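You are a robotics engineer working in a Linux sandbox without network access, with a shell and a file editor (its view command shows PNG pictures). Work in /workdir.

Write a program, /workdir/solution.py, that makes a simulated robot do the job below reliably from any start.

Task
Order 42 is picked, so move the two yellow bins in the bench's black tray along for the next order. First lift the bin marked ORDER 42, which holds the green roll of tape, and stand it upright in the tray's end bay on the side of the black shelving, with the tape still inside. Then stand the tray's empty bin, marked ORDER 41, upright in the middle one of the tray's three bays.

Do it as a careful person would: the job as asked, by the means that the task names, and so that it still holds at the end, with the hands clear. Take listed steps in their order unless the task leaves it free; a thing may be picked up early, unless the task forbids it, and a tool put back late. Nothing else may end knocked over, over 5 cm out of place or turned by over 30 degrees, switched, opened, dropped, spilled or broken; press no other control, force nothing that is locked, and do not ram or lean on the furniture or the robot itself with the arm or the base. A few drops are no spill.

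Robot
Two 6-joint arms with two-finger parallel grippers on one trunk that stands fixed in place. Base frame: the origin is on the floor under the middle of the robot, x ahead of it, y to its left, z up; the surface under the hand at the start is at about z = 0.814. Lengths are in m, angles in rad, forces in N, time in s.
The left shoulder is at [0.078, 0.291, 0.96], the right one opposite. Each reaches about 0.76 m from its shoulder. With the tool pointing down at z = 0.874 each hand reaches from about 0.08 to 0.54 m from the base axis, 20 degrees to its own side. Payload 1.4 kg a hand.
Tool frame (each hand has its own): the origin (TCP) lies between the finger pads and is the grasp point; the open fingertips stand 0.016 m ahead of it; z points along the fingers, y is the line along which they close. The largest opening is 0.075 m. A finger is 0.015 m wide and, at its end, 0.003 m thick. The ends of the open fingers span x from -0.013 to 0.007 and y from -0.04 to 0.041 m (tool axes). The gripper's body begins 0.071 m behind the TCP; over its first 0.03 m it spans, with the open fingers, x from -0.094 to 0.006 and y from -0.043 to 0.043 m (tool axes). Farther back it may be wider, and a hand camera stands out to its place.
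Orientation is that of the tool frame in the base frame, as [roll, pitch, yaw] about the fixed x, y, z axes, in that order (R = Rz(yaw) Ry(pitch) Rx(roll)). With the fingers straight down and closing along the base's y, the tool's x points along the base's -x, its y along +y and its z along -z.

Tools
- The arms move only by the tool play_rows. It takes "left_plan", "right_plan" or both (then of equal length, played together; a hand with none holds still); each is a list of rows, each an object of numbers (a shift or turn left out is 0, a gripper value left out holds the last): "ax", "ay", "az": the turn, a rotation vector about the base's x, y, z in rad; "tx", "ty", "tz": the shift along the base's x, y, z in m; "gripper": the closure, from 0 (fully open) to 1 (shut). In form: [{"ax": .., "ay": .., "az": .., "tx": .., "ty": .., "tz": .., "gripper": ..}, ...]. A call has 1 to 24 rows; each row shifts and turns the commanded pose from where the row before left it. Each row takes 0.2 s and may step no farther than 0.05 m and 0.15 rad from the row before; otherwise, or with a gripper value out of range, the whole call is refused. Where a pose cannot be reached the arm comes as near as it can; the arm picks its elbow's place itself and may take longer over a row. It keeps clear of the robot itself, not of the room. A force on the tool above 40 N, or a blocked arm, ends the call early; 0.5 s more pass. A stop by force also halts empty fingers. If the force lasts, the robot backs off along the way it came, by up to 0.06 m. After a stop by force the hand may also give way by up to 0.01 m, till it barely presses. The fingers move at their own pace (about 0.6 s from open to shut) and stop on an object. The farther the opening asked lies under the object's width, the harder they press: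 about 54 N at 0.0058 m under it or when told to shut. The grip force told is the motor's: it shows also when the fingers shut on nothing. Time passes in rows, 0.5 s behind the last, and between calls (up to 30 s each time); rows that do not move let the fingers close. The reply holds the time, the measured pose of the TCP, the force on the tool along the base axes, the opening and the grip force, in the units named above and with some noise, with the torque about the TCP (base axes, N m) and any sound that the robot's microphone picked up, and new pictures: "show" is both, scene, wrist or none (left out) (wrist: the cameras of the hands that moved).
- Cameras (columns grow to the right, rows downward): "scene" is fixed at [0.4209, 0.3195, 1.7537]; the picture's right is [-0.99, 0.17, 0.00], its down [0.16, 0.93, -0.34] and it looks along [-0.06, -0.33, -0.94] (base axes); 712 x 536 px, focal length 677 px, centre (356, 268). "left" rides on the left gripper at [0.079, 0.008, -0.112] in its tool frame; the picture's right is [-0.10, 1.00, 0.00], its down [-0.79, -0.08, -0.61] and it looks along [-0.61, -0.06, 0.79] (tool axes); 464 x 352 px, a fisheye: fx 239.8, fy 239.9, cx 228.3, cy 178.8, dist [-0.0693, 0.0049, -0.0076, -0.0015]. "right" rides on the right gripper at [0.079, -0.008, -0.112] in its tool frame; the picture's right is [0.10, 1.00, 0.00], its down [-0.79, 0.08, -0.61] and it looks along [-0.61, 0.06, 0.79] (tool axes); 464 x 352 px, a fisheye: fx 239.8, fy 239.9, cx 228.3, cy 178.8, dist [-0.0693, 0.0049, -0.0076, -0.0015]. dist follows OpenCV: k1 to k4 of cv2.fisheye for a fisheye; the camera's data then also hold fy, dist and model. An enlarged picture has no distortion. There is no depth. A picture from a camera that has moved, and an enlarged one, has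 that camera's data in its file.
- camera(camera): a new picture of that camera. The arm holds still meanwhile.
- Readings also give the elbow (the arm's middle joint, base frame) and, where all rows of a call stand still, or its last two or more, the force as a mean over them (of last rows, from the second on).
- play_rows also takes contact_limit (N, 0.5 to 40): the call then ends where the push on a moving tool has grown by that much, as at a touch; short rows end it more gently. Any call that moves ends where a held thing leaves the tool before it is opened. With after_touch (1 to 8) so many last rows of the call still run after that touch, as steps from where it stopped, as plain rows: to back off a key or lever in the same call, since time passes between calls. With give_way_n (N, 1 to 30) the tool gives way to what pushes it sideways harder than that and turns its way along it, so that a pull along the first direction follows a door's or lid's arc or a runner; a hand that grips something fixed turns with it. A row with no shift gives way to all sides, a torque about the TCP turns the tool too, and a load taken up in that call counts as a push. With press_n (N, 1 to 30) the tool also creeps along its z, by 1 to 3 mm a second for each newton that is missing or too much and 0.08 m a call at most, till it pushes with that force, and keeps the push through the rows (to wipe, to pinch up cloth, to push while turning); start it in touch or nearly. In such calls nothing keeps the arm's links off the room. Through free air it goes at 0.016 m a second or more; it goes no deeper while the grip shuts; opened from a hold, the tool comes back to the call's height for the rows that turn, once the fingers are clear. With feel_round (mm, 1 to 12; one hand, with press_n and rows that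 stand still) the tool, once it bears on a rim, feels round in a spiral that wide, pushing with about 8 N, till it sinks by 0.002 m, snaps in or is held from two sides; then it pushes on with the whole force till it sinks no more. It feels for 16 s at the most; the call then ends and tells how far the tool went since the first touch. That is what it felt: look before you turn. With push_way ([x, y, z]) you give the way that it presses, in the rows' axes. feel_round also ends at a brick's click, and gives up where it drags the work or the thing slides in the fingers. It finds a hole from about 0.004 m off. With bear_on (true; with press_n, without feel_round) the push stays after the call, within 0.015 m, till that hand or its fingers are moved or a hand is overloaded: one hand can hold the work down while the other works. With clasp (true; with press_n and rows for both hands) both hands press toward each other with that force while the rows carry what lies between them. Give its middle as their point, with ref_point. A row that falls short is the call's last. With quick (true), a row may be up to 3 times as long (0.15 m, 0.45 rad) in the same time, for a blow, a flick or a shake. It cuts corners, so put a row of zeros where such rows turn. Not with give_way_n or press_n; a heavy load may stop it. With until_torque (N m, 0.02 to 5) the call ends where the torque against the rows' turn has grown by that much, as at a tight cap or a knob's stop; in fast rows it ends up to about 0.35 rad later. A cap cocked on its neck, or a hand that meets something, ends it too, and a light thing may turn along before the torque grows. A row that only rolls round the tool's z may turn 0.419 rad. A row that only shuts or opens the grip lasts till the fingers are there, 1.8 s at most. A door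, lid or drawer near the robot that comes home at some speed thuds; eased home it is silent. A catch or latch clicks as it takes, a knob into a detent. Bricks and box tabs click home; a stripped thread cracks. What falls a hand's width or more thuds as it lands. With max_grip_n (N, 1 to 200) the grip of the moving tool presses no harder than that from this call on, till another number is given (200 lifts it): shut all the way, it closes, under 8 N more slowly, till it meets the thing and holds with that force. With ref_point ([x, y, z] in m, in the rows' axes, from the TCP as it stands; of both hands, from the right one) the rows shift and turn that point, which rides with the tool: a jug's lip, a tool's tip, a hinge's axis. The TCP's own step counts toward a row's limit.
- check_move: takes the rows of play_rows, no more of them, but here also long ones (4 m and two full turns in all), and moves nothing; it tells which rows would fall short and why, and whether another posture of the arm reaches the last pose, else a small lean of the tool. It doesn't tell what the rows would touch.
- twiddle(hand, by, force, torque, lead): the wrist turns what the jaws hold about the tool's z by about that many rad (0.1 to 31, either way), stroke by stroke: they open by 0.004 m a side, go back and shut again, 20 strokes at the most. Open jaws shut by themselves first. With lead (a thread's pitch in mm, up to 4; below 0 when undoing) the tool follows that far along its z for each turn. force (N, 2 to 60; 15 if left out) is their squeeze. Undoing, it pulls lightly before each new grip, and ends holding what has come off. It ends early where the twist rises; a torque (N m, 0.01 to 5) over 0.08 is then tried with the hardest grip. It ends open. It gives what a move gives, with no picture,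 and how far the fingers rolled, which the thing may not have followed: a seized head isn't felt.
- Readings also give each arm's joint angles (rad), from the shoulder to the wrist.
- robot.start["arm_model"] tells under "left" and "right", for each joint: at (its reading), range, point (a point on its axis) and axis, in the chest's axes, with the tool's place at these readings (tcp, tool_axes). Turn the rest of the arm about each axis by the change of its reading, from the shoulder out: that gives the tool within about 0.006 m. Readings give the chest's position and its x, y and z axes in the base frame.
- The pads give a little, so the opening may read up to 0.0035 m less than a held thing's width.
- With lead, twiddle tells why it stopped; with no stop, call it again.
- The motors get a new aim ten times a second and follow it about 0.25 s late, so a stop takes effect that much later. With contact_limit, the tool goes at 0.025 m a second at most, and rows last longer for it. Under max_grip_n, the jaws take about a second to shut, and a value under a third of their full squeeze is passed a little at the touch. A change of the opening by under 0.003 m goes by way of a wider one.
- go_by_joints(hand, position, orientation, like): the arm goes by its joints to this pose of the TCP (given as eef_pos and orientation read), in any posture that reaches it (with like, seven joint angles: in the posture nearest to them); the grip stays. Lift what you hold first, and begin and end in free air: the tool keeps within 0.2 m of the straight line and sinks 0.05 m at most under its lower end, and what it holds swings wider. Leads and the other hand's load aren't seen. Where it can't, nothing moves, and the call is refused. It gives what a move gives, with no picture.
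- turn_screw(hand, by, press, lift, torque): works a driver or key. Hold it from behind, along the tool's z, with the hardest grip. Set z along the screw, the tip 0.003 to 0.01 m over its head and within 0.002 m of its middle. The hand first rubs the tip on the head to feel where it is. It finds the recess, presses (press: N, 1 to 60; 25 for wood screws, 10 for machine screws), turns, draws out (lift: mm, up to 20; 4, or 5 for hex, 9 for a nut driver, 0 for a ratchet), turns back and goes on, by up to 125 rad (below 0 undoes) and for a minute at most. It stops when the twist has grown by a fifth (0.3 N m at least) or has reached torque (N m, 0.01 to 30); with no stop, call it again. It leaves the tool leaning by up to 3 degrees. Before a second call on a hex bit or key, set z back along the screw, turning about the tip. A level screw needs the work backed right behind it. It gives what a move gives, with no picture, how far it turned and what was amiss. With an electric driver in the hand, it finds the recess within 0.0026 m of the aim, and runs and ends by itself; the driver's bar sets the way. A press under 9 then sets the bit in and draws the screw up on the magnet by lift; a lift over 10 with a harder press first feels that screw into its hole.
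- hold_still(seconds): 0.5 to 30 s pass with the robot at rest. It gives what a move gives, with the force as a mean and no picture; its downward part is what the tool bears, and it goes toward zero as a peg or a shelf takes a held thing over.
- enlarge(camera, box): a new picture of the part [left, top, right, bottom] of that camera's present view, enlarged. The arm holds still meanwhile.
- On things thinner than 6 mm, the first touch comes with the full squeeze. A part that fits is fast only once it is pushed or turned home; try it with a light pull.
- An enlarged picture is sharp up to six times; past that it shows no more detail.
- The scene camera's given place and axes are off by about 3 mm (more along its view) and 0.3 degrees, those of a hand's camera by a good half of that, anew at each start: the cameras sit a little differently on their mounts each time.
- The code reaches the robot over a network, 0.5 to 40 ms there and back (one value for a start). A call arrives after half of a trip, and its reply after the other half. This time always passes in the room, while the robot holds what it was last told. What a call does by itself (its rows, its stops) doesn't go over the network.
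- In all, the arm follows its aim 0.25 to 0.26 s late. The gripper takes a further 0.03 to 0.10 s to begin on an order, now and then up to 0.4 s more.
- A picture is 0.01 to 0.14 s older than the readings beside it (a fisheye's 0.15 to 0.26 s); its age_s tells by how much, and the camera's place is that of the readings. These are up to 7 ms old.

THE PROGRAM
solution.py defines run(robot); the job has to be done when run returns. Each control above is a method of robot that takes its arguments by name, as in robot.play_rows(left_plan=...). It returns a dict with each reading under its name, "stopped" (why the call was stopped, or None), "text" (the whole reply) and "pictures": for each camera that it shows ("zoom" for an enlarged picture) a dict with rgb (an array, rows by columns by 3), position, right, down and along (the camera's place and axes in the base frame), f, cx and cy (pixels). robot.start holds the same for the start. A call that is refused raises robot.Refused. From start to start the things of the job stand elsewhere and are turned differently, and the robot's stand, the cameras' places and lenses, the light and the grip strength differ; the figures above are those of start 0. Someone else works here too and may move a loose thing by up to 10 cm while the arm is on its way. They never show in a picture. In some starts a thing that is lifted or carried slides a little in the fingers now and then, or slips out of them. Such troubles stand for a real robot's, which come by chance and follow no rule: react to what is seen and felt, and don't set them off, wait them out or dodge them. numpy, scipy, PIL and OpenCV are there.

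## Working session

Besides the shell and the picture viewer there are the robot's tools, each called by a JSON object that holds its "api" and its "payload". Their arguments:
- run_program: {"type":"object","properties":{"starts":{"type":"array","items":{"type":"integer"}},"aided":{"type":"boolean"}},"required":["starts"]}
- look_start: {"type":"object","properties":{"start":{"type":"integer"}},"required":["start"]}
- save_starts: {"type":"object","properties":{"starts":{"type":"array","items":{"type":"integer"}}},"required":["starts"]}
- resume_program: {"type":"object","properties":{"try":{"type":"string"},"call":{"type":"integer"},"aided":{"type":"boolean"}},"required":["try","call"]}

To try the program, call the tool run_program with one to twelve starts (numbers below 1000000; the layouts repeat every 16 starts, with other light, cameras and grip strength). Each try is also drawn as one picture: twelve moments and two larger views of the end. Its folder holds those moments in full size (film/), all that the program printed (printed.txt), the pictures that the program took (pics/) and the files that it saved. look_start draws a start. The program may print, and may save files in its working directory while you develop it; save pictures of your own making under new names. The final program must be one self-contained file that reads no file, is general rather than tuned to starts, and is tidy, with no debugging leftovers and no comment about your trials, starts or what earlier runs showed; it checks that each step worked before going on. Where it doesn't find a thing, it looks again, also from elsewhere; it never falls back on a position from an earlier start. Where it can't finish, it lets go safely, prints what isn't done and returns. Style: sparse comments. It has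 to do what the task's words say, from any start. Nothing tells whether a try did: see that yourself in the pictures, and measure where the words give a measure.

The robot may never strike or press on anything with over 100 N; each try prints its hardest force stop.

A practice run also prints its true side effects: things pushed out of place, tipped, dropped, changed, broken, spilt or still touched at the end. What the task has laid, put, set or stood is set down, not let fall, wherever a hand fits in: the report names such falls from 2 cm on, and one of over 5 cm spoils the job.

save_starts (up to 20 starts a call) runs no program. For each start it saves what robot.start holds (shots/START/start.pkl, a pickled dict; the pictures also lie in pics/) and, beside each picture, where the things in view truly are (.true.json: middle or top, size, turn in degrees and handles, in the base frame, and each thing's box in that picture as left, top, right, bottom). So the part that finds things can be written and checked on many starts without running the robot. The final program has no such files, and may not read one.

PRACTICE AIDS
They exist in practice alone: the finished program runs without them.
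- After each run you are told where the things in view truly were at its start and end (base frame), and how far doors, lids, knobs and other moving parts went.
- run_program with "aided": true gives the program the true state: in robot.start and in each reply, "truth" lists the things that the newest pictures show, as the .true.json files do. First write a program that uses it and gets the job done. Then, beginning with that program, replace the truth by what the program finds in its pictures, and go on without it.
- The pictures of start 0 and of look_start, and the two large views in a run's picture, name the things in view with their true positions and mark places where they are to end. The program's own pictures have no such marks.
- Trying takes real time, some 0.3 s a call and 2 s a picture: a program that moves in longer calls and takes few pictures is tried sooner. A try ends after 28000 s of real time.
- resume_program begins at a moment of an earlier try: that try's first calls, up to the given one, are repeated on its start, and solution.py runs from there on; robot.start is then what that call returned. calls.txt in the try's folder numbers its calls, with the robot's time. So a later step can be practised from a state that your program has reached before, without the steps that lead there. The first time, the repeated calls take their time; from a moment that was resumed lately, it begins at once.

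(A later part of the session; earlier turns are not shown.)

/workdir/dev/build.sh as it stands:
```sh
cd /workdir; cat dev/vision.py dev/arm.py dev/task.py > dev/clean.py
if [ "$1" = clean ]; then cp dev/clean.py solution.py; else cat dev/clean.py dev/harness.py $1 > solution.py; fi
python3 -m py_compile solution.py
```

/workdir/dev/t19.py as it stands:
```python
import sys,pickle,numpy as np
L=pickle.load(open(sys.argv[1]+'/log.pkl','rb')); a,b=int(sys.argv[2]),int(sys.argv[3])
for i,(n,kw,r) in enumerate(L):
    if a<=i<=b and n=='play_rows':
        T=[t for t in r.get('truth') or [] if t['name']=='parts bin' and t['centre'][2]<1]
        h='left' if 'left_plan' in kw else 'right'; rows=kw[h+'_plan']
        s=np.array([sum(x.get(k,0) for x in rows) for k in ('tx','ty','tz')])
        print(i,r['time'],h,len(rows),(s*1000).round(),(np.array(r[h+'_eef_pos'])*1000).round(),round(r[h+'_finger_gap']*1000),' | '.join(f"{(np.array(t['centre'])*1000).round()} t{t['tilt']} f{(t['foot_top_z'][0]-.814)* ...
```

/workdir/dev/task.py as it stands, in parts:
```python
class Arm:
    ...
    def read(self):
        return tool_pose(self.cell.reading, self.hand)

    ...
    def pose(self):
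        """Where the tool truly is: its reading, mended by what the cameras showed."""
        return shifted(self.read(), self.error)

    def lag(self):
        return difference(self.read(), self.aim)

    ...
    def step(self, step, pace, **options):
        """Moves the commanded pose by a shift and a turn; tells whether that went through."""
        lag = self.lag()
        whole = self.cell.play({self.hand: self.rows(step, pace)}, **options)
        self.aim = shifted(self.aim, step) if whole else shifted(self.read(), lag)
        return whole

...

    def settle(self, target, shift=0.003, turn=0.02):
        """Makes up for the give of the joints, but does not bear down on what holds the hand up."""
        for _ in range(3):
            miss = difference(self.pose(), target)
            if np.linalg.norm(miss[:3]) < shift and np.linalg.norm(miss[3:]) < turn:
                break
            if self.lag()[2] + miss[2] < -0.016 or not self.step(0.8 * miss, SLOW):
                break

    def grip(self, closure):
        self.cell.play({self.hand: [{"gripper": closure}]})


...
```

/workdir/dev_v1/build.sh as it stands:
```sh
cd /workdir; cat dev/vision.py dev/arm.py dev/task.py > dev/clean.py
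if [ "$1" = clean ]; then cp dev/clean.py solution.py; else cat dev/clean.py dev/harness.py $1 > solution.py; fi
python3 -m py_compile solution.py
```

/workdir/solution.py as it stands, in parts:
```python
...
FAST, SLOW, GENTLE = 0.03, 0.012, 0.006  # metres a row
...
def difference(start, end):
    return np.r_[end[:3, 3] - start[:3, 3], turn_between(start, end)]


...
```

{"api": "run_program", "payload": {"starts": [39,48,50,53,55,60,61,62], "aided": true}}

```text
start 39: the program ran to its end; ended at 169 s after 161 calls; force stops 0; side effects: none; picture: runs/013_start39/film.png
truly, at the start (base frame, m): parts bin middle [0.508, -0.034, 0.877], turned -89.0 degrees; right tray bay top [0.483, -0.206, 0.814], turned -90.0 degrees; parts bin middle [0.511, 0.133, 0.877], turned -90.0 degrees; middle tray bay top [0.483, -0.038, 0.814], turned -90.0 degrees; insulating tape middle [0.495, -0.034, 0.827], turned -90.0 degrees
truly, at the end (base frame, m): parts bin middle [0.484, -0.209, 0.877], turned -90.0 degrees; right tray bay top [0.483, -0.206, 0.814], turned -90.0 degrees; parts bin middle [0.486, -0.041, 0.877], turned -90.0 degrees; middle tray bay top [0.483, -0.038, 0.814], turned -90.0 degrees; insulating tape middle [0.47, -0.237, 0.827], turned -89.0 degrees
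truly, parts that move: tare key slides from 0 (shut) to 2 (open) mm: -0 at the start, -0 to -0 on the way, -0 at the end; clamp lever turns from 0 (shut) to 75 (open) degrees: 0 at the start, 0 to 0 on the way, 0 at the end; tablet holder slides from 0 (shut) to 60 (open) mm: -0 at the start, -0 to -0 on the way, -0 at the end
DROP ORDER 42 leg 3 share 0.65 gap 0.0
track! #38 t=39 est [ 484 -161  913] y-0.0 t0.5 f34 TRUE d[ -5 -12  24] y1 t10 f-1 err[-0 4 -5 | -0.5 1.8 0.6] lag[0 -4 0 | -0.5 -0.3 -0.1] gap0.0
Looking again: ORDER 42 slipped out of the fingers.
sight! #79 t=85 est [510 134 877] y0.2 t0.0 f-0 TRUE d[28 12  0] y2 t0 f0 err[0 0 0 | 0.0 0.0 0.0] lag[-1 -2 -2 | 0.0 0.4 0.4] gap75.1 0.99
take!  #79 t=85 est [510 134 877] y0.2 t0.0 f-0 TRUE d[28 12  0] y2 t0 f0 err[0 0 0 | 0.0 0.0 0.0] lag[-1 -2 -2 | 0.0 0.4 0.4] gap75.1 0.99
Looking again: ORDER 41 is not where the hand expected it.
DROP ORDER 41 leg 2 share 0.19 gap 11.2
track! #116 t=122 est [485  41 892] y-0.4 t2.6 f11 TRUE d[-1  1  0] y0 t2 f12 err[6 6 -7 | 1.2 2.5 0.4] lag[1 -7 -11 | -0.4 0.8 0.0] gap11.1 L0.75 1.00
Looking again: ORDER 41 has slid to the fingertips.
Done: ORDER 42 stands in the end bay with its tape, and ORDER 41 in the middle bay.

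start 48: the program ran to its end; ended at 174 s after 165 calls; force stops 0; side effects: none; picture: runs/013_start48/film.png
truly, at the start (base frame, m): parts bin middle [0.45, 0.066, 0.877], turned -89.0 degrees; right tray bay top [0.433, -0.106, 0.814], turned -90.0 degrees; parts bin middle [0.452, 0.233, 0.877], turned -90.0 degrees; middle tray bay top [0.433, 0.062, 0.814], turned -90.0 degrees; insulating tape middle [0.436, 0.066, 0.827], turned -90.0 degrees
truly, at the end (base frame, m): parts bin middle [0.437, -0.106, 0.877], turned -90.0 degrees; right tray bay top [0.433, -0.106, 0.814], turned -90.0 degrees; parts bin middle [0.436, 0.061, 0.877], turned -90.0 degrees; middle tray bay top [0.433, 0.062, 0.814], turned -90.0 degrees; insulating tape middle [0.425, -0.103, 0.827], turned -88.0 degrees
truly, parts that move: clamp lever turns from 0 (shut) to 75 (open) degrees: 0 at the start, 0 to 0 on the way, 0 at the end; tablet holder slides from 0 (shut) to 60 (open) mm: -0 at the start, -0 to -0 on the way, -0 at the end
DROP ORDER 42 leg 2 share 0.46 gap 12.1
track! #44 t=47 est [433 -61 911] y0.2 t1.9 f30 TRUE d[-1  1  2] y0 t2 f27 err[-1 8 3 | -0.2 -2.4 2.8] lag[7 5 12 | 2.5 -2.7 0.0] gap11.4 L0.78 0.97
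Looking again: ORDER 42 has slid to the fingertips.
DROP ORDER 41 leg 1 share 0.37 gap 11.0
track! #118 t=124 est [446 217 884] y-0.3 t4.2 f2 TRUE d[-1  3  2] y0 t4 f0 err[2 7 3 | 0.5 0.3 -0.9] lag[-7 -60 -14 | -13.6 2.8 -1.0] gap10.9 L0.79 0.92
Looking again: ORDER 41 has slid to the fingertips.
Done: ORDER 42 stands in the end bay with its tape, and ORDER 41 in the middle bay.

start 50: the program ran to its end; ended at 131 s after 126 calls; force stops 0; side effects: none; picture: runs/013_start50/film.png
truly, at the start (base frame, m): parts bin middle [0.398, 0.066, 0.877], turned -89.0 degrees; right tray bay top [0.433, -0.106, 0.814], turned -90.0 degrees; parts bin middle [0.399, 0.233, 0.877], turned -90.0 degrees; middle tray bay top [0.433, 0.063, 0.814], turned -90.0 degrees; insulating tape middle [0.385, 0.066, 0.827], turned -90.0 degrees
truly, at the end (base frame, m): parts bin middle [0.44, -0.107, 0.877], turned -90.0 degrees; right tray bay top [0.433, -0.106, 0.814], turned -90.0 degrees; parts bin middle [0.436, 0.06, 0.877], turned -90.0 degrees; middle tray bay top [0.433, 0.063, 0.814], turned -90.0 degrees; insulating tape middle [0.426, -0.111, 0.827], turned -91.0 degrees; parts bin middle [0.12, -0.633, 1.061], turned -179.0 degrees
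truly, parts that move: clamp lever turns from 0 (shut) to 75 (open) degrees: 0 at the start, 0 to 0 on the way, 0 at the end; tablet holder slides from 0 (shut) to 60 (open) mm: -0 at the start, -0 to -0 on the way, -0 at the end
   !! call 36 t=36.9 None ["right hand out of reach, approached as far as the arm can: row 1 (row 1: the arm can't take that pose from this posture; short by 0.0 m and 0.
DROP ORDER 42 leg 4 share 0.40 gap 11.9
track! #43 t=43 est [ 435 -109  881] y-0.0 t0.6 f3 TRUE d[ 3 -3  1] y0 t1 f1 err[2 -2 1 | 1.9 -0.5 0.6] lag[8 4 13 | 3.8 -5.5 0.1] gap11.0 L0.75 0.98
Looking again: ORDER 42 has slid to the fingertips.
DROP ORDER 41 leg 1 share 0.39 gap 10.8
track! #75 t=78 est [421 212 882] y-0.1 t2.6 f1 TRUE d[ 3 -3  2] y0 t3 f0 err[1 1 5 | 0.2 -1.7 -1.4] lag[3 -39 -10 | -8.4 0.6 -1.0] gap10.8 L0.68 1.00
Looking again: ORDER 41 has slid to the fingertips.
Done: ORDER 42 stands in the end bay with its tape, and ORDER 41 in the middle bay.

start 53: the program ran to its end; ended at 159 s after 150 calls; force stops 0; side effects: none; picture: runs/013_start53/film.png
truly, at the start (base frame, m): parts bin middle [0.56, -0.034, 0.877], turned -89.0 degrees; right tray bay top [0.533, -0.206, 0.814], turned -90.0 degrees; parts bin middle [0.562, 0.133, 0.877], turned -90.0 degrees; middle tray bay top [0.533, -0.038, 0.814], turned -90.0 degrees; insulating tape middle [0.547, -0.034, 0.827], turned -90.0 degrees
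truly, at the end (base frame, m): parts bin middle [0.536, -0.209, 0.877], turned -89.0 degrees; right tray bay top [0.533, -0.206, 0.814], turned -90.0 degrees; parts bin middle [0.536, -0.039, 0.877], turned -89.0 degrees; middle tray bay top [0.533, -0.038, 0.814], turned -90.0 degrees; insulating tape middle [0.523, -0.199, 0.827], turned -89.0 degrees; parts bin middle [0.22, -0.733, 1.061], turned -179.0 degrees
truly, parts that move: tare key slides from 0 (shut) to 2 (open) mm: -0 at the start, -0 to -0 on the way, -0 at the end; clamp lever turns from 0 (shut) to 75 (open) degrees: 0 at the start, 0 to 0 on the way, 0 at the end; tablet holder slides from 0 (shut) to 60 (open) mm: -0 at the start, -0 to -0 on the way, -0 at the end
DROP ORDER 42 leg 2 share 0.75 gap 11.9
track! #37 t=37 est [ 543 -116  889] y0.4 t0.6 f11 TRUE d[-4  2 -3] y0 t1 f13 err[2 2 -2 | 0.0 2.2 -1.1] lag[-11 -4 -12 | -1.0 3.7 -0.4] gap11.4 L0.76 1.00
Looking again: ORDER 42 has slid to the fingertips.
DROP ORDER 41 leg 4 share 0.15 gap 0.1
track! #110 t=113 est [527 -39 911] y-0.1 t0.2 f33 TRUE d[-10 -28  26] y1 t7 f-1 err[-2 -1 -1 | 1.1 -1.5 -1.6] lag[-0 -2 -4 | 0.3 0.5 0.4] gap0.1
Looking again: ORDER 41 slipped out of the fingers.
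   !! call 121 t=126.7 None ['left hand out of reach, approached as far as the arm can: row 4 (row 4: joint 4 at its end (1 is at the shoulder); short by 0.012 m and 0.01
Done: ORDER 42 stands in the end bay with its tape, and ORDER 41 in the middle bay.

start 55: the program ran to its end; ended at 165 s after 158 calls; force stops 0; side effects: none; picture: runs/013_start55/film.png
truly, at the start (base frame, m): parts bin middle [0.508, -0.034, 0.877], turned -89.0 degrees; right tray bay top [0.483, -0.206, 0.814], turned -90.0 degrees; parts bin middle [0.511, 0.133, 0.877], turned -90.0 degrees; middle tray bay top [0.483, -0.038, 0.814], turned -90.0 degrees; insulating tape middle [0.495, -0.034, 0.827], turned -90.0 degrees
truly, at the end (base frame, m): parts bin middle [0.485, -0.206, 0.877], turned -90.0 degrees; right tray bay top [0.483, -0.206, 0.814], turned -90.0 degrees; parts bin middle [0.49, -0.036, 0.877], turned -89.0 degrees; middle tray bay top [0.483, -0.038, 0.814], turned -90.0 degrees; insulating tape middle [0.472, -0.196, 0.827], turned -91.0 degrees
truly, parts that move: tare key slides from 0 (shut) to 2 (open) mm: -0 at the start, -0 to -0 on the way, -0 at the end; clamp lever turns from 0 (shut) to 75 (open) degrees: 0 at the start, 0 to 0 on the way, 0 at the end
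DROP ORDER 42 leg 1 share 0.80 gap 11.9
track! #32 t=32 est [488 -70 890] y-0.5 t1.2 f11 TRUE d[-4  3 -1] y-1 t1 f12 err[-3 4 -6 | -0.6 1.0 0.2] lag[-7 -5 -12 | -0.9 2.3 0.2] gap11.2 L0.67 0.99
Looking again: ORDER 42 has slid to the fingertips.
DROP ORDER 41 leg 4 share 0.30 gap 11.6
track! #114 t=117 est [482 -27 922] y0.4 t1.1 f42 TRUE d[-1 -4 38] y1 t6 f0 err[-3 6 -7 | 1.8 2.2 1.3] lag[-2 -8 -9 | -0.6 1.1 -0.2] gap11.4 L0.28
Looking again: ORDER 41 cannot be made out in the fingers.
Done: ORDER 42 stands in the end bay with its tape, and ORDER 41 in the middle bay.

start 60: the program ran to its end; ended at 133 s after 135 calls; force stops 0; side effects: none; picture: runs/013_start60/film.png
truly, at the start (base frame, m): parts bin middle [0.512, -0.034, 0.877], turned -89.0 degrees; right tray bay top [0.483, -0.206, 0.814], turned -90.0 degrees; parts bin middle [0.514, 0.133, 0.877], turned -90.0 degrees; middle tray bay top [0.483, -0.038, 0.814], turned -90.0 degrees; insulating tape middle [0.499, -0.034, 0.827], turned -90.0 degrees
truly, at the end (base frame, m): parts bin middle [0.483, -0.206, 0.877], turned -90.0 degrees; right tray bay top [0.483, -0.206, 0.814], turned -90.0 degrees; parts bin middle [0.485, -0.043, 0.877], turned -90.0 degrees; middle tray bay top [0.483, -0.038, 0.814], turned -90.0 degrees; insulating tape middle [0.47, -0.205, 0.827], turned -91.0 degrees
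truly, parts that move: clamp lever turns from 0 (shut) to 75 (open) degrees: 0 at the start, 0 to 0 on the way, 0 at the end; tablet holder slides from 0 (shut) to 60 (open) mm: -0 at the start, -0 to -0 on the way, -0 at the end
DROP ORDER 42 leg 2 share 0.90 gap 11.3
DROP ORDER 41 leg 1 share 0.65 gap 11.3
track! #86 t=84 est [494  93 895] y-0.4 t2.1 f15 TRUE d[2 4 5] y0 t2 f10 err[3 -1 9 | -0.4 -4.5 1.8] lag[6 -4 -5 | 0.1 -0.5 0.3] gap11.2 L0.70 1.00
Looking again: ORDER 41 has slid to the fingertips.
Done: ORDER 42 stands in the end bay with its tape, and ORDER 41 in the middle bay.

start 61: the program ran to its end; ended at 213 s after 200 calls; force stops 0; side effects: none; picture: runs/013_start61/film.png
truly, at the start (base frame, m): parts bin middle [0.573, 0.066, 0.877], turned -89.0 degrees; right tray bay top [0.533, -0.106, 0.814], turned -90.0 degrees; parts bin middle [0.574, 0.233, 0.877], turned -90.0 degrees; middle tray bay top [0.533, 0.062, 0.814], turned -90.0 degrees; insulating tape middle [0.559, 0.066, 0.827], turned -90.0 degrees
truly, at the end (base frame, m): parts bin middle [0.538, -0.106, 0.877], turned -90.0 degrees; right tray bay top [0.533, -0.106, 0.814], turned -90.0 degrees; parts bin middle [0.532, 0.058, 0.877], turned -90.0 degrees; middle tray bay top [0.533, 0.062, 0.814], turned -90.0 degrees; parts bin middle [0.22, -0.633, 1.061], turned -179.0 degrees; insulating tape middle [0.525, -0.082, 0.827], turned -95.0 degrees
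truly, parts that move: clamp lever turns from 0 (shut) to 75 (open) degrees: 0 at the start, 0 to 0 on the way, 0 at the end
DROP ORDER 42 leg 1 share 0.28 gap 10.8
track! #31 t=34 est [538  45 890] y0.1 t4.4 f7 TRUE d[0 5 4] y0 t4 f3 err[-9 10 -1 | 2.2 0.1 -3.4] lag[-1 -25 5 | -6.1 0.1 0.7] gap10.8 L0.59 0.94
Looking again: ORDER 42 has slid to the fingertips.
DROP ORDER 41 leg 3 share 0.89 gap 11.3
track! #123 t=131 est [542 112 930] y0.4 t2.5 f47 TRUE d[ 4  1 42] y2 t6 f4 err[-1 3 2 | 2.3 -0.4 -1.2] lag[-5 -3 -20 | 0.5 2.6 -0.0] gap11.2 L0.23
Looking again: ORDER 41 cannot be made out in the fingers.
track! #153 t=163 est [536 121 912] y0.3 t0.6 f33 TRUE d[-1 -2 24] y1 t9 f0 err[-4 2 5 | 4.2 -0.6 -1.5] lag[5 -1 14 | -0.9 -2.5 0.1] gap11.9 L0.23
Looking again: ORDER 41 cannot be made out in the fingers.
Done: ORDER 42 stands in the end bay with its tape, and ORDER 41 in the middle bay.

start 62: the program ran to its end; ended at 161 s after 163 calls; force stops 0; side effects: none; picture: runs/013_start62/film.png
truly, at the start (base frame, m): parts bin middle [0.454, 0.016, 0.877], turned -89.0 degrees; right tray bay top [0.433, -0.156, 0.814], turned -90.0 degrees; parts bin middle [0.455, 0.183, 0.877], turned -90.0 degrees; middle tray bay top [0.433, 0.012, 0.814], turned -90.0 degrees; insulating tape middle [0.44, 0.016, 0.827], turned -90.0 degrees
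truly, at the end (base frame, m): parts bin middle [0.436, -0.153, 0.877], turned -90.0 degrees; right tray bay top [0.433, -0.156, 0.814], turned -90.0 degrees; parts bin middle [0.438, 0.012, 0.877], turned -90.0 degrees; middle tray bay top [0.433, 0.012, 0.814], turned -90.0 degrees; insulating tape middle [0.422, -0.159, 0.827], turned -94.0 degrees
truly, parts that move: clamp lever turns from 0 (shut) to 75 (open) degrees: 0 at the start, 0 to 0 on the way, 0 at the end; tablet holder slides from 0 (shut) to 60 (open) mm: -0 at the start, -0 to -0 on the way, -0 at the end
DROP ORDER 42 leg 3 share 0.54 gap 11.0
track! #37 t=36 est [443 -91 893] y1.3 t4.2 f11 TRUE d[0 1 3] y1 t4 f8 err[4 3 -15 | 0.1 3.5 -1.8] lag[-5 -8 -4 | -1.7 1.3 -0.5] gap10.9 L0.43 1.00
Looking again: ORDER 42 has slid to the fingertips.
DROP ORDER 41 leg 3 share 0.33 gap 11.5
track! #117 t=113 est [438  61 921] y-0.3 t1.4 f41 TRUE d[ 6 -4 32] y-1 t5 f5 err[2 -0 -3 | 0.8 0.2 -2.1] lag[-1 -6 -7 | -0.1 0.9 0.1] gap11.5 L0.34
Looking again: ORDER 41 cannot be made out in the fingers.
Done: ORDER 42 stands in the end bay with its tape, and ORDER 41 in the middle bay.
```

```bash
cd /workdir && sed -n '/DROP ORDER 41/,$p' runs/013_start61/trace.txt | cut -c1-220; python3 dev/t19.py runs/013_start61 134 162; sed -n '/DROP ORDER 41/,$p' runs/013_start53/trace.txt | cut -c1-250; python3 dev/t19.py runs/013_start53 118 135; grep "!!" runs/013_start50/trace.txt
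```

```text
DROP ORDER 41 leg 3 share 0.89 gap 11.3
track! #123 t=131 est [542 112 930] y0.4 t2.5 f47 TRUE d[ 4  1 42] y2 t6 f4 err[-1 3 2 | 2.3 -0.4 -1.2] lag[-5 -3 -20 | 0.5 2.6 -0.0] gap11.2 L0.23
set_down#125 t=133 est [542 112 930] y0.3 t3.3 f46 TRUE d[ 4  1 42] y2 t5 f4 err[-1 3 2 | 2.3 -0.4 -1.2] lag[-5 -4 -4 | -0.3 0.8 -0.0] gap11.1 F[3.3, 0.5, 2.8]
Looking again: ORDER 41 cannot be made out in the fingers.
survey #132 t=140 est [ 538 -101  878] y0.2 t0.0 f0 TRUE d[0 5 1] y0 t0 f0 in bay frame [7 2 0 | 0.0 -0.0 -0.1] True 1.00 1.00 1.00 0.99
survey #132 t=140 est [537 114 888] y1.4 t7.9 f1 TRUE d[-1  6  1] y2 t8 f-1 in bay frame [7 56 11 | 7.9 -0.3 1.2] True 1.00 1.00 1.00 0.99
sight  #135 t=144 est [537 114 888] y1.4 t7.9 f1 TRUE d[-1  6  1] y2 t8 f-1 err[-2 1 3 | 3.4 -0.2 0.1] lag[1 -3 -1 | 0.6 0.0 0.2] gap74.8  1.00 0.99
sight  #139 t=149 est [537 114 888] y1.4 t7.9 f1 TRUE d[-1  6  1] y2 t8 f-1 err[-2 4 1 | 1.2 -0.3 -1.5] lag[1 1 -9 | -0.2 0.9 -0.4] gap74.8  0.98 0.99
take   #144 t=154 est [537 114 888] y1.4 t7.9 f1 TRUE d[-1  6  1] y1 t9 f-1 err[-2 4 1 | 1.2 -0.3 -1.5] lag[0 -0 -4 | 0.9 0.4 0.1] gap10.2 grasp[-10 63 102 | -0.4 -22.1 0.0] 0.98 0.99
track  #150 t=160 est [533 125 906] y0.3 t3.2 f25 TRUE d[0 6 0] y0 t4 f23 err[-4 2 5 | 4.2 -0.6 -1.5] lag[8 -5 17 | -1.7 -3.1 -0.0] gap10.2 grasp[-11 61 107 | -0.5 -22.0 -0.1] L0.56 0.99
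track! #153 t=163 est [536 121 912] y0.3 t0.6 f33 TRUE d[-1 -2 24] y1 t9 f0 err[-4 2 5 | 4.2 -0.6 -1.5] lag[5 -1 14 | -0.9 -2.5 0.1] gap11.9 L0.23
set_down#156 t=166 est [539 121 911] y0.3 t2.7 f27 TRUE d[ 1 -1 22] y0 t8 f2 err[-4 2 5 | 4.2 -0.6 -1.5] lag[3 -1 -3 | -0.1 -0.0 -0.0] gap11.9 F[-2.5, 1.3, 0.4]
Looking again: ORDER 41 cannot be made out in the fingers.
survey #163 t=173 est [ 538 -101  878] y0.2 t0.0 f0 TRUE d[0 5 1] y0 t0 f0 in bay frame [7 2 0 | 0.0 -0.0 -0.1] True 1.00 1.00 1.00 0.99
survey #163 t=173 est [538 126 889] y-0.5 t9.5 f1 TRUE d[-1  6  1] y0 t10 f-1 in bay frame [8 70 12 | 9.5 -0.2 -0.7] True 1.00 1.00 1.00 0.99
sight  #166 t=177 est [538 126 889] y-0.5 t9.5 f1 TRUE d[-1  6  1] y0 t10 f-1 err[-3 1 4 | 3.2 -0.2 -0.1] lag[1 -1 0 | 0.7 0.0 0.1] gap74.9  0.99 1.00
sight  #170 t=182 est [538 126 889] y-0.5 t9.5 f1 TRUE d[-1  6  1] y0 t10 f-1 err[-3 4 1 | 1.1 -0.3 -1.5] lag[1 3 -8 | 0.0 0.9 -0.4] gap74.9  0.99 0.98
take   #175 t=188 est [538 126 889] y-0.5 t9.5 f1 TRUE d[-1  6  1] y-1 t10 f-1 err[-3 4 1 | 1.1 -0.3 -1.5] lag[0 1 -1 | 0.9 0.2 0.2] gap10.5 grasp[-9 63 101 | -0.5 -22.0 0.1] 0.99 0.98
track  #181 t=193 est [532 139 907] y0.1 t2.7 f26 TRUE d[-1  6  1] y0 t3 f23 err[-4 2 5 | 4.1 -0.6 -1.7] lag[7 -4 17 | -1.5 -2.9 0.2] gap9.8 grasp[-10 62 106 | -0.4 -22.1 -0.2] L0.60 0.98
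track  #186 t=198 est [534 104 913] y0.8 t0.5 f34 TRUE d[-1  6  1] y1 t1 f34 err[-4 4 5 | 4.3 -0.8 -1.3] lag[5 -7 4 | -1.4 -1.0 -0.3] gap9.8 grasp[-11 62 106 | -0.3 -22.0 -0.2] L0.66 0.99
track  #190 t=201 est [529  65 905] y0.2 t0.4 f27 TRUE d[-1  6  1] y0 t1 f25 err[-5 3 5 | 3.5 -1.0 -1.2] lag[6 -4 8 | -1.3 -1.4 0.1] gap10.1 grasp[-11 61 108 | -1.2 -21.8 0.1] L0.71 0.99
set_down#193 t=205 est [531  63 880] y0.1 t0.2 f2 TRUE d[-1  6  2] y0 t1 f0 err[-5 3 5 | 3.5 -1.0 -1.2] lag[4 -3 -3 | -0.1 -0.1 0.2] gap10.1 F[-0.2, 0.0, -0.5]
survey #200 t=213 est [ 538 -101  878] y0.2 t0.0 f0 TRUE d[0 5 1] y0 t0 f0 in bay frame [7 2 0 | 0.0 -0.0 -0.1] True 1.00 1.00 1.00 1.00
survey #200 t=213 est [531  63 878] y0.2 t0.0 f0 TRUE d[-1  5  1] y0 t0 f0 in bay frame [1 -3 0 | -0.0 -0.0 -0.1] True 1.00 1.00 1.00 1.00
Done: ORDER 42 stands in the end bay with its tape, and ORDER 41 in the middle bay.
136 146.2 left 8 [ 48.   2. -48.] [502. 164. 982.] 75 [ 538. -106.  877.] t0 f0 | [538. 108. 887.] t8 f-1
137 149.1 left 7 [ 25.   8. -50.] [532. 168. 940.] 75 [ 538. -106.  877.] t0 f0 | [538. 108. 887.] t8 f-1
140 150.6 left 4 [-4.  0. -5.] [530. 171. 931.] 75 [ 538. -106.  877.] t0 f0 | [538. 108. 887.] t8 f-1
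141 151.9 left 4 [-2. -2.  2.] [526. 172. 931.] 75 [ 538. -106.  877.] t0 f0 | [538. 108. 887.] t8 f-1
142 153.2 left 4 [ 1. -2.  2.] [528. 167. 933.] 75 [ 538. -106.  877.] t0 f0 | [538. 108. 887.] t8 f-1
143 154.5 left 2 [0. 0. 0.] [528. 166. 934.] 10 [ 538. -106.  877.] t0 f0 | [538. 108. 887.] t9 f-1
145 156.1 left 5 [-2. 15. 14.] [528. 179. 935.] 10 [ 538. -106.  877.] t0 f0 | [536. 116. 891.] t5 f5
146 157.4 left 4 [-2.  1. 10.] [521. 184. 937.] 10 [ 538. -106.  877.] t0 f0 | [528. 121. 893.] t5 f5
147 158.7 left 4 [ 4. -2.  8.] [520. 183. 942.] 10 [ 538. -106.  877.] t0 f0 | [528. 121. 897.] t5 f11
148 160.0 left 4 [ 4. -2.  5.] [524. 182. 949.] 10 [ 538. -106.  877.] t0 f0 | [533. 119. 905.] t4 f23
151 161.7 left 4 [ 1. -0. -0.] [527. 179. 950.] 12 [ 538. -106.  877.] t0 f0 | [538. 121. 888.] t9 f-1
152 163.1 left 4 [-1.  2. -2.] [527. 180. 950.] 12 [ 538. -106.  877.] t0 f0 | [537. 123. 888.] t9 f0
154 165.0 left 6 [  0.   0. -20.] [530. 181. 948.] 12 [ 538. -106.  877.] t0 f0 | [538. 122. 889.] t8 f2
155 166.3 left 4 [0. 0. 0.] [530. 181. 948.] 12 [ 538. -106.  877.] t0 f0 | [538. 122. 889.] t8 f2
157 167.5 left 2 [0. 0. 0.] [530. 181. 948.] 45 [ 538. -106.  877.] t0 f0 | [539. 120. 888.] t10 f-1
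158 169.2 left 6 [-32.   1.  62.] [501. 184. 998.] 45 [ 538. -106.  877.] t0 f0 | [539. 120. 888.] t10 f-1
159 170.3 left 2 [0. 0. 0.] [501. 184. 998.] 75 [ 538. -106.  877.] t0 f0 | [539. 120. 888.] t10 f-1
160 173.2 left 12 [-281.   99.   33.] [ 222.  280. 1041.] 75 [ 538. -106.  877.] t0 f0 | [539. 120. 888.] t10 f-1
DROP ORDER 41 leg 4 share 0.15 gap 0.1
track! #110 t=113 est [527 -39 911] y-0.1 t0.2 f33 TRUE d[-10 -28  26] y1 t7 f-1 err[-2 -1 -1 | 1.1 -1.5 -1.6] lag[-0 -2 -4 | 0.3 0.5 0.4] gap0.1
Looking again: ORDER 41 slipped out of the fingers.
survey #117 t=121 est [ 533 -208  877] y0.6 t0.0 f-0 TRUE d[-3  1  0] y1 t0 f0 in bay frame [4 0 -0 | -0.0 0.0 0.3] True 0.99 0.99 1.00 0.98
survey #117 t=121 est [532  -4 887] y0.1 t7.2 f1 TRUE d[-4  0  2] y0 t7 f-1 in bay frame [4 43 10 | 7.2 0.2 -0.2] True 0.99 0.99 1.00 0.98
sight  #120 t=125 est [532  -4 887] y0.1 t7.2 f1 TRUE d[-4  0  2] y0 t7 f-1 err[-3 0 -1 | -0.2 -1.1 -1.7] lag[1 -3 -3 | 0.4 0.4 0.3] gap75.0  0.97 0.98
   !! call 121 t=126.7 None ['left hand out of reach, approached as far as the arm can: row 4 (row 4: joint 4 at its end (1 is at the shoulder); short by 0.012 m and 0.017 rad)']
sight  #124 t=131 est [532  -4 887] y0.1 t7.2 f1 TRUE d[-4  0  2] y0 t7 f-1 err[-3 -2 -1 | -0.4 -1.2 -1.6] lag[1 -2 -5 | 0.2 1.0 -0.1] gap75.0  0.97 1.00
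take   #127 t=134 est [532  -4 887] y0.1 t7.2 f1 TRUE d[-4  3  1] y-1 t8 f-1 err[-3 -2 -1 | -0.4 -1.2 -1.6] lag[-1 -0 -4 | 0.7 1.0 0.1] gap10.8 grasp[-18 63 102 | -0.5 -26.2 0.0] 0.97 1.00
track  #133 t=139 est [529   6 904] y-0.3 t2.7 f23 TRUE d[-4  1 -3] y0 t3 f25 err[-4 -3 -2 | 1.9 -1.4 -2.1] lag[6 -8 19 | -1.9 -2.6 0.3] gap10.6 grasp[-19 62 105 | -1.0 -26.2 0.1] L0.64 0.99
track  #136 t=141 est [530   3 908] y0.2 t0.7 f29 TRUE d[-4  2 -3] y0 t1 f31 err[-4 -3 -1 | 2.3 -1.6 -2.2] lag[6 -7 20 | -2.2 -2.3 0.4] gap10.6 grasp[-19 62 105 | -1.0 -26.4 0.0] L0.64 1.00
track  #140 t=144 est [532 -36 912] y0.8 t0.5 f33 TRUE d[-4  2 -3] y1 t1 f36 err[-3 -1 -1 | 2.2 -1.6 -1.9] lag[5 -11 10 | -1.4 -1.4 0.2] gap10.6 grasp[-20 62 106 | -1.0 -26.3 -0.0] L0.62 0.99
set_down#143 t=149 est [532 -38 875] y1.1 t0.1 f-3 TRUE d[-4  2 -3] y1 t1 f0 err[-3 -1 -1 | 2.2 -1.6 -1.9] lag[4 -9 -2 | -0.3 -0.2 -0.1] gap10.6 F[-1.9, 2.3, 0.4]
survey #150 t=158 est [ 533 -208  877] y0.6 t0.0 f-0 TRUE d[-3  1  0] y1 t0 f0 in bay frame [4 0 -0 | -0.0 0.0 0.3] True 0.93 0.93 0.92 0.90
survey #150 t=158 est [532 -39 877] y0.9 t0.0 f-0 TRUE d[-4  0  0] y1 t0 f0 in bay frame [4 0 -0 | -0.0 0.0 0.6] True 0.93 0.93 0.92 0.90
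Done: ORDER 42 stands in the end bay with its tape, and ORDER 41 in the middle bay.
118 125.1 left 14 [ 235. -234.  -16.] [ 454.   49. 1027.] 75 [ 536. -209.  877.] t0 f0 | [536.  -4. 885.] t7 f-1
121 126.7 left 7 [ 41.   0. -43.] [ 473.   48. 1006.] 75 [ 536. -209.  877.] t0 f0 | [536.  -4. 885.] t7 f-1
122 130.8 left 9 [ 42.   8. -72.] [515.  55. 936.] 75 [ 536. -209.  877.] t0 f0 | [536.  -4. 885.] t7 f-1
125 132.3 left 4 [ 0.  2. -1.] [517.  57. 932.] 75 [ 536. -209.  877.] t0 f0 | [536.  -4. 885.] t7 f-1
126 133.6 left 2 [0. 0. 0.] [517.  56. 934.] 11 [ 536. -209.  877.] t0 f0 | [536.  -7. 886.] t8 f-1
128 135.2 left 5 [-3. 13. 15.] [516.  70. 934.] 11 [ 536. -209.  877.] t0 f0 | [534.   5. 890.] t4 f6
129 136.5 left 4 [-1. -1. 13.] [508.  74. 938.] 11 [ 536. -209.  877.] t0 f0 | [525.   9. 892.] t6 f3
130 137.8 left 4 [ 5. -4.  9.] [512.  70. 947.] 11 [ 536. -209.  877.] t0 f0 | [532.   5. 904.] t3 f22
131 139.1 left 4 [ 2. -1.  2.] [514.  70. 949.] 11 [ 536. -209.  877.] t0 f0 | [533.   5. 907.] t3 f25
134 140.8 left 4 [ 0. -0.  3.] [514.  68. 951.] 11 [ 536. -209.  877.] t0 f0 | [534.   1. 911.] t1 f31
   !! call 36 t=36.9 None ["right hand out of reach, approached as far as the arm can: row 1 (row 1: the arm can't take that pose from this posture; short by 0.0 m and 0.052 rad)"]
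```

```bash
cd /workdir && python3 - <<'EOF'
s=open('dev/task.py').read()
old=s[s.index("    def settle(self"):s.index("    def grip(self")]
new='''    def settle(self, target):
        """Makes up for the give of the joints, but does not push on against what blocks the hand."""
        for _ in range(3):
            miss = difference(self.pose(), target)
            there = np.linalg.norm(miss[:3]) < 0.003 and np.linalg.norm(miss[3:]) < 0.02
            strain = self.lag() + miss
            blocked = strain[2] < -0.02 or np.linalg.norm(strain[:2]) > 0.045
            if there or blocked or not self.step(0.8 * miss, SLOW):
                break

'''
s=s.replace(old,new)
open('dev/task.py','w').write(s)
EOF
sh dev/build.sh clean && python3 - <<'EOF'
import ast,re
src=open('/workdir/solution.py').read(); t=ast.parse(src)
names=[n.name for n in ast.walk(t) if isinstance(n,(ast.FunctionDef,ast.ClassDef))]+[x.id for n in t.body if isinstance(n,ast.Assign) for y in n.targets for x in ast.walk(y) if isinstance(x,ast.Name)]
names+=[a.asname or a.name for n in t.body if isinstance(n,(ast.Import,ast.ImportFrom)) for a in n.names]
names+=[n.attr for n in ast.walk(t) if isinstance(n,ast.Attribute) and isinstance(n.ctx,ast.Store)]
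print('used once:',[n for n in set(names) if len(re.findall(r'\b'+n+r'\b',src))<2]); print(max(map(len,src.split('\n'))),len(src.split('\n')))
EOF
```

```text
used once: []
116 857
```

{"api": "run_program", "payload": {"starts": [1600,1601,1602,1603,1604,1605,1606,1607]}}

```text
start 1600: the program ran to its end; ended at 86 s after 87 calls; force stops 0; side effects: none; picture: runs/014_start1600/film.png
truly, at the start (base frame, m): parts bin middle [0.45, 0.066, 0.877], turned -89.0 degrees; right tray bay top [0.433, -0.106, 0.814], turned -90.0 degrees; parts bin middle [0.452, 0.233, 0.877], turned -90.0 degrees; middle tray bay top [0.433, 0.062, 0.814], turned -90.0 degrees; insulating tape middle [0.436, 0.066, 0.827], turned -90.0 degrees
truly, at the end (base frame, m): parts bin middle [0.432, -0.106, 0.877], turned -90.0 degrees; right tray bay top [0.433, -0.106, 0.814], turned -90.0 degrees; parts bin middle [0.437, 0.06, 0.877], turned -90.0 degrees; middle tray bay top [0.433, 0.062, 0.814], turned -90.0 degrees; insulating tape middle [0.42, -0.105, 0.827], turned -90.0 degrees
truly, parts that move: clamp lever turns from 0 (shut) to 75 (open) degrees: 0 at the start, 0 to 0 on the way, 0 at the end
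Done: ORDER 42 stands in the end bay with its tape, and ORDER 41 in the middle bay.

start 1601: the program ran to its end; ended at 102 s after 95 calls; force stops 0; side effects: none; picture: runs/014_start1601/film.png
truly, at the start (base frame, m): parts bin middle [0.525, 0.016, 0.877], turned -89.0 degrees; right tray bay top [0.483, -0.156, 0.814], turned -90.0 degrees; parts bin middle [0.526, 0.183, 0.877], turned -90.0 degrees; middle tray bay top [0.483, 0.012, 0.814], turned -90.0 degrees; insulating tape middle [0.511, 0.016, 0.827], turned -90.0 degrees
truly, at the end (base frame, m): parts bin middle [0.484, -0.159, 0.877], turned -90.0 degrees; right tray bay top [0.483, -0.156, 0.814], turned -90.0 degrees; parts bin middle [0.484, 0.007, 0.877], turned -90.0 degrees; middle tray bay top [0.483, 0.012, 0.814], turned -90.0 degrees; insulating tape middle [0.47, -0.158, 0.827], turned -91.0 degrees; parts bin middle [0.17, -0.683, 1.061], turned -179.0 degrees
truly, parts that move: clamp lever turns from 0 (shut) to 75 (open) degrees: 0 at the start, 0 to 0 on the way, 0 at the end; tablet holder slides from 0 (shut) to 60 (open) mm: -0 at the start, -0 to -0 on the way, -0 at the end
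Looking again: ORDER 41 is not where the hand expected it.
Done: ORDER 42 stands in the end bay with its tape, and ORDER 41 in the middle bay.

start 1602: the program ran to its end; ended at 86 s after 91 calls; force stops 0; side effects: none; picture: runs/014_start1602/film.png
truly, at the start (base frame, m): parts bin middle [0.398, 0.066, 0.877], turned -89.0 degrees; right tray bay top [0.433, -0.106, 0.814], turned -90.0 degrees; parts bin middle [0.399, 0.233, 0.877], turned -90.0 degrees; middle tray bay top [0.433, 0.063, 0.814], turned -90.0 degrees; insulating tape middle [0.385, 0.066, 0.827], turned -90.0 degrees; parts bin middle [0.12, -0.633, 1.061], turned -179.0 degrees
truly, at the end (base frame, m): parts bin middle [0.435, -0.102, 0.877], turned -90.0 degrees; right tray bay top [0.433, -0.106, 0.814], turned -90.0 degrees; parts bin middle [0.436, 0.063, 0.877], turned -90.0 degrees; middle tray bay top [0.433, 0.063, 0.814], turned -90.0 degrees; parts bin middle [0.12, -0.633, 1.061], turned -179.0 degrees; insulating tape middle [0.426, -0.074, 0.827], turned -94.0 degrees
truly, parts that move: clamp lever turns from 0 (shut) to 75 (open) degrees: 0 at the start, 0 to 0 on the way, 0 at the end
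Done: ORDER 42 stands in the end bay with its tape, and ORDER 41 in the middle bay.

start 1603: the program ran to its end; ended at 85 s after 83 calls; force stops 0; side effects: none; picture: runs/014_start1603/film.png
truly, at the start (base frame, m): parts bin middle [0.508, 0.016, 0.877], turned -89.0 degrees; right tray bay top [0.483, -0.156, 0.814], turned -90.0 degrees; parts bin middle [0.493, 0.189, 0.877], turned -88.0 degrees; middle tray bay top [0.483, 0.012, 0.814], turned -90.0 degrees; insulating tape middle [0.494, 0.016, 0.827], turned -90.0 degrees
truly, at the end (base frame, m): parts bin middle [0.484, -0.158, 0.877], turned -90.0 degrees; right tray bay top [0.483, -0.156, 0.814], turned -90.0 degrees; parts bin middle [0.485, 0.012, 0.877], turned -90.0 degrees; middle tray bay top [0.483, 0.012, 0.814], turned -90.0 degrees; insulating tape middle [0.471, -0.157, 0.827], turned -91.0 degrees; parts bin middle [0.17, -0.683, 1.061], turned -179.0 degrees
truly, parts that move: tablet holder slides from 0 (shut) to 60 (open) mm: -0 at the start, -0 to -0 on the way, -0 at the end; clamp lever turns from 0 (shut) to 75 (open) degrees: 0 at the start, 0 to 0 on the way, 0 at the end
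Done: ORDER 42 stands in the end bay with its tape, and ORDER 41 in the middle bay.

start 1604: the program ran to its end; ended at 84 s after 81 calls; force stops 0; side effects: none; picture: runs/014_start1604/film.png
truly, at the start (base frame, m): parts bin middle [0.487, 0.066, 0.877], turned -89.0 degrees; right tray bay top [0.483, -0.106, 0.814], turned -90.0 degrees; parts bin middle [0.489, 0.233, 0.877], turned -90.0 degrees; middle tray bay top [0.483, 0.062, 0.814], turned -90.0 degrees; insulating tape middle [0.473, 0.066, 0.827], turned -90.0 degrees
truly, at the end (base frame, m): parts bin middle [0.487, -0.108, 0.877], turned -90.0 degrees; right tray bay top [0.483, -0.106, 0.814], turned -90.0 degrees; parts bin middle [0.486, 0.058, 0.877], turned -90.0 degrees; middle tray bay top [0.483, 0.062, 0.814], turned -90.0 degrees; parts bin middle [0.17, -0.633, 1.061], turned -179.0 degrees; insulating tape middle [0.473, -0.108, 0.827], turned -91.0 degrees
truly, parts that move: clamp lever turns from 0 (shut) to 75 (open) degrees: 0 at the start, 0 to 0 on the way, 0 at the end
Done: ORDER 42 stands in the end bay with its tape, and ORDER 41 in the middle bay.

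start 1605: the program ran to its end; ended at 88 s after 85 calls; force stops 0; side effects: none; picture: runs/014_start1605/film.png
truly, at the start (base frame, m): parts bin middle [0.56, -0.034, 0.877], turned -89.0 degrees; right tray bay top [0.533, -0.206, 0.814], turned -90.0 degrees; parts bin middle [0.562, 0.133, 0.877], turned -90.0 degrees; middle tray bay top [0.533, -0.038, 0.814], turned -90.0 degrees; insulating tape middle [0.547, -0.034, 0.827], turned -90.0 degrees
truly, at the end (base frame, m): parts bin middle [0.533, -0.206, 0.877], turned -90.0 degrees; right tray bay top [0.533, -0.206, 0.814], turned -90.0 degrees; parts bin middle [0.536, -0.041, 0.877], turned -90.0 degrees; middle tray bay top [0.533, -0.038, 0.814], turned -90.0 degrees; insulating tape middle [0.52, -0.206, 0.827], turned -91.0 degrees; parts bin middle [0.22, -0.733, 1.061], turned -179.0 degrees
truly, parts that move: tare key slides from 0 (shut) to 2 (open) mm: -0 at the start, -0 to -0 on the way, -0 at the end; clamp lever turns from 0 (shut) to 75 (open) degrees: 0 at the start, 0 to 0 on the way, 0 at the end
Done: ORDER 42 stands in the end bay with its tape, and ORDER 41 in the middle bay.

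start 1606: the program ran to its end; ended at 89 s after 88 calls; force stops 0; side effects: none; picture: runs/014_start1606/film.png
truly, at the start (base frame, m): parts bin middle [0.525, 0.066, 0.877], turned -89.0 degrees; right tray bay top [0.483, -0.106, 0.814], turned -90.0 degrees; parts bin middle [0.526, 0.233, 0.877], turned -90.0 degrees; middle tray bay top [0.483, 0.063, 0.814], turned -90.0 degrees; insulating tape middle [0.512, 0.066, 0.827], turned -90.0 degrees
truly, at the end (base frame, m): parts bin middle [0.489, -0.104, 0.877], turned -90.0 degrees; right tray bay top [0.483, -0.106, 0.814], turned -90.0 degrees; parts bin middle [0.488, 0.062, 0.877], turned -90.0 degrees; middle tray bay top [0.483, 0.063, 0.814], turned -90.0 degrees; parts bin middle [0.17, -0.633, 1.061], turned -179.0 degrees; insulating tape middle [0.476, -0.104, 0.827], turned -92.0 degrees
truly, parts that move: clamp lever turns from 0 (shut) to 75 (open) degrees: 0 at the start, 0 to 0 on the way, 0 at the end; tablet holder slides from 0 (shut) to 60 (open) mm: -0 at the start, -0 to -0 on the way, -0 at the end
Done: ORDER 42 stands in the end bay with its tape, and ORDER 41 in the middle bay.

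start 1607: the program ran to its end; ended at 105 s after 96 calls; force stops 0; side effects: none; picture: runs/014_start1607/film.png
truly, at the start (base frame, m): parts bin middle [0.508, -0.034, 0.877], turned -89.0 degrees; right tray bay top [0.483, -0.206, 0.814], turned -90.0 degrees; parts bin middle [0.511, 0.133, 0.877], turned -90.0 degrees; middle tray bay top [0.483, -0.038, 0.814], turned -90.0 degrees; insulating tape middle [0.495, -0.034, 0.827], turned -90.0 degrees
truly, at the end (base frame, m): parts bin middle [0.479, -0.203, 0.877], turned -90.0 degrees; right tray bay top [0.483, -0.206, 0.814], turned -90.0 degrees; parts bin middle [0.483, -0.035, 0.877], turned -90.0 degrees; middle tray bay top [0.483, -0.038, 0.814], turned -90.0 degrees; insulating tape middle [0.466, -0.202, 0.827], turned -91.0 degrees
truly, parts that move: tare key slides from 0 (shut) to 2 (open) mm: -0 at the start, -0 to -0 on the way, -0 at the end; clamp lever turns from 0 (shut) to 75 (open) degrees: 0 at the start, 0 to 0 on the way, 0 at the end; tablet holder slides from 0 (shut) to 60 (open) mm: -0 at the start, -0 to -0 on the way, -0 at the end
Looking again: ORDER 41 is not where the hand expected it.
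Done: ORDER 42 stands in the end bay with its tape, and ORDER 41 in the middle bay.
```

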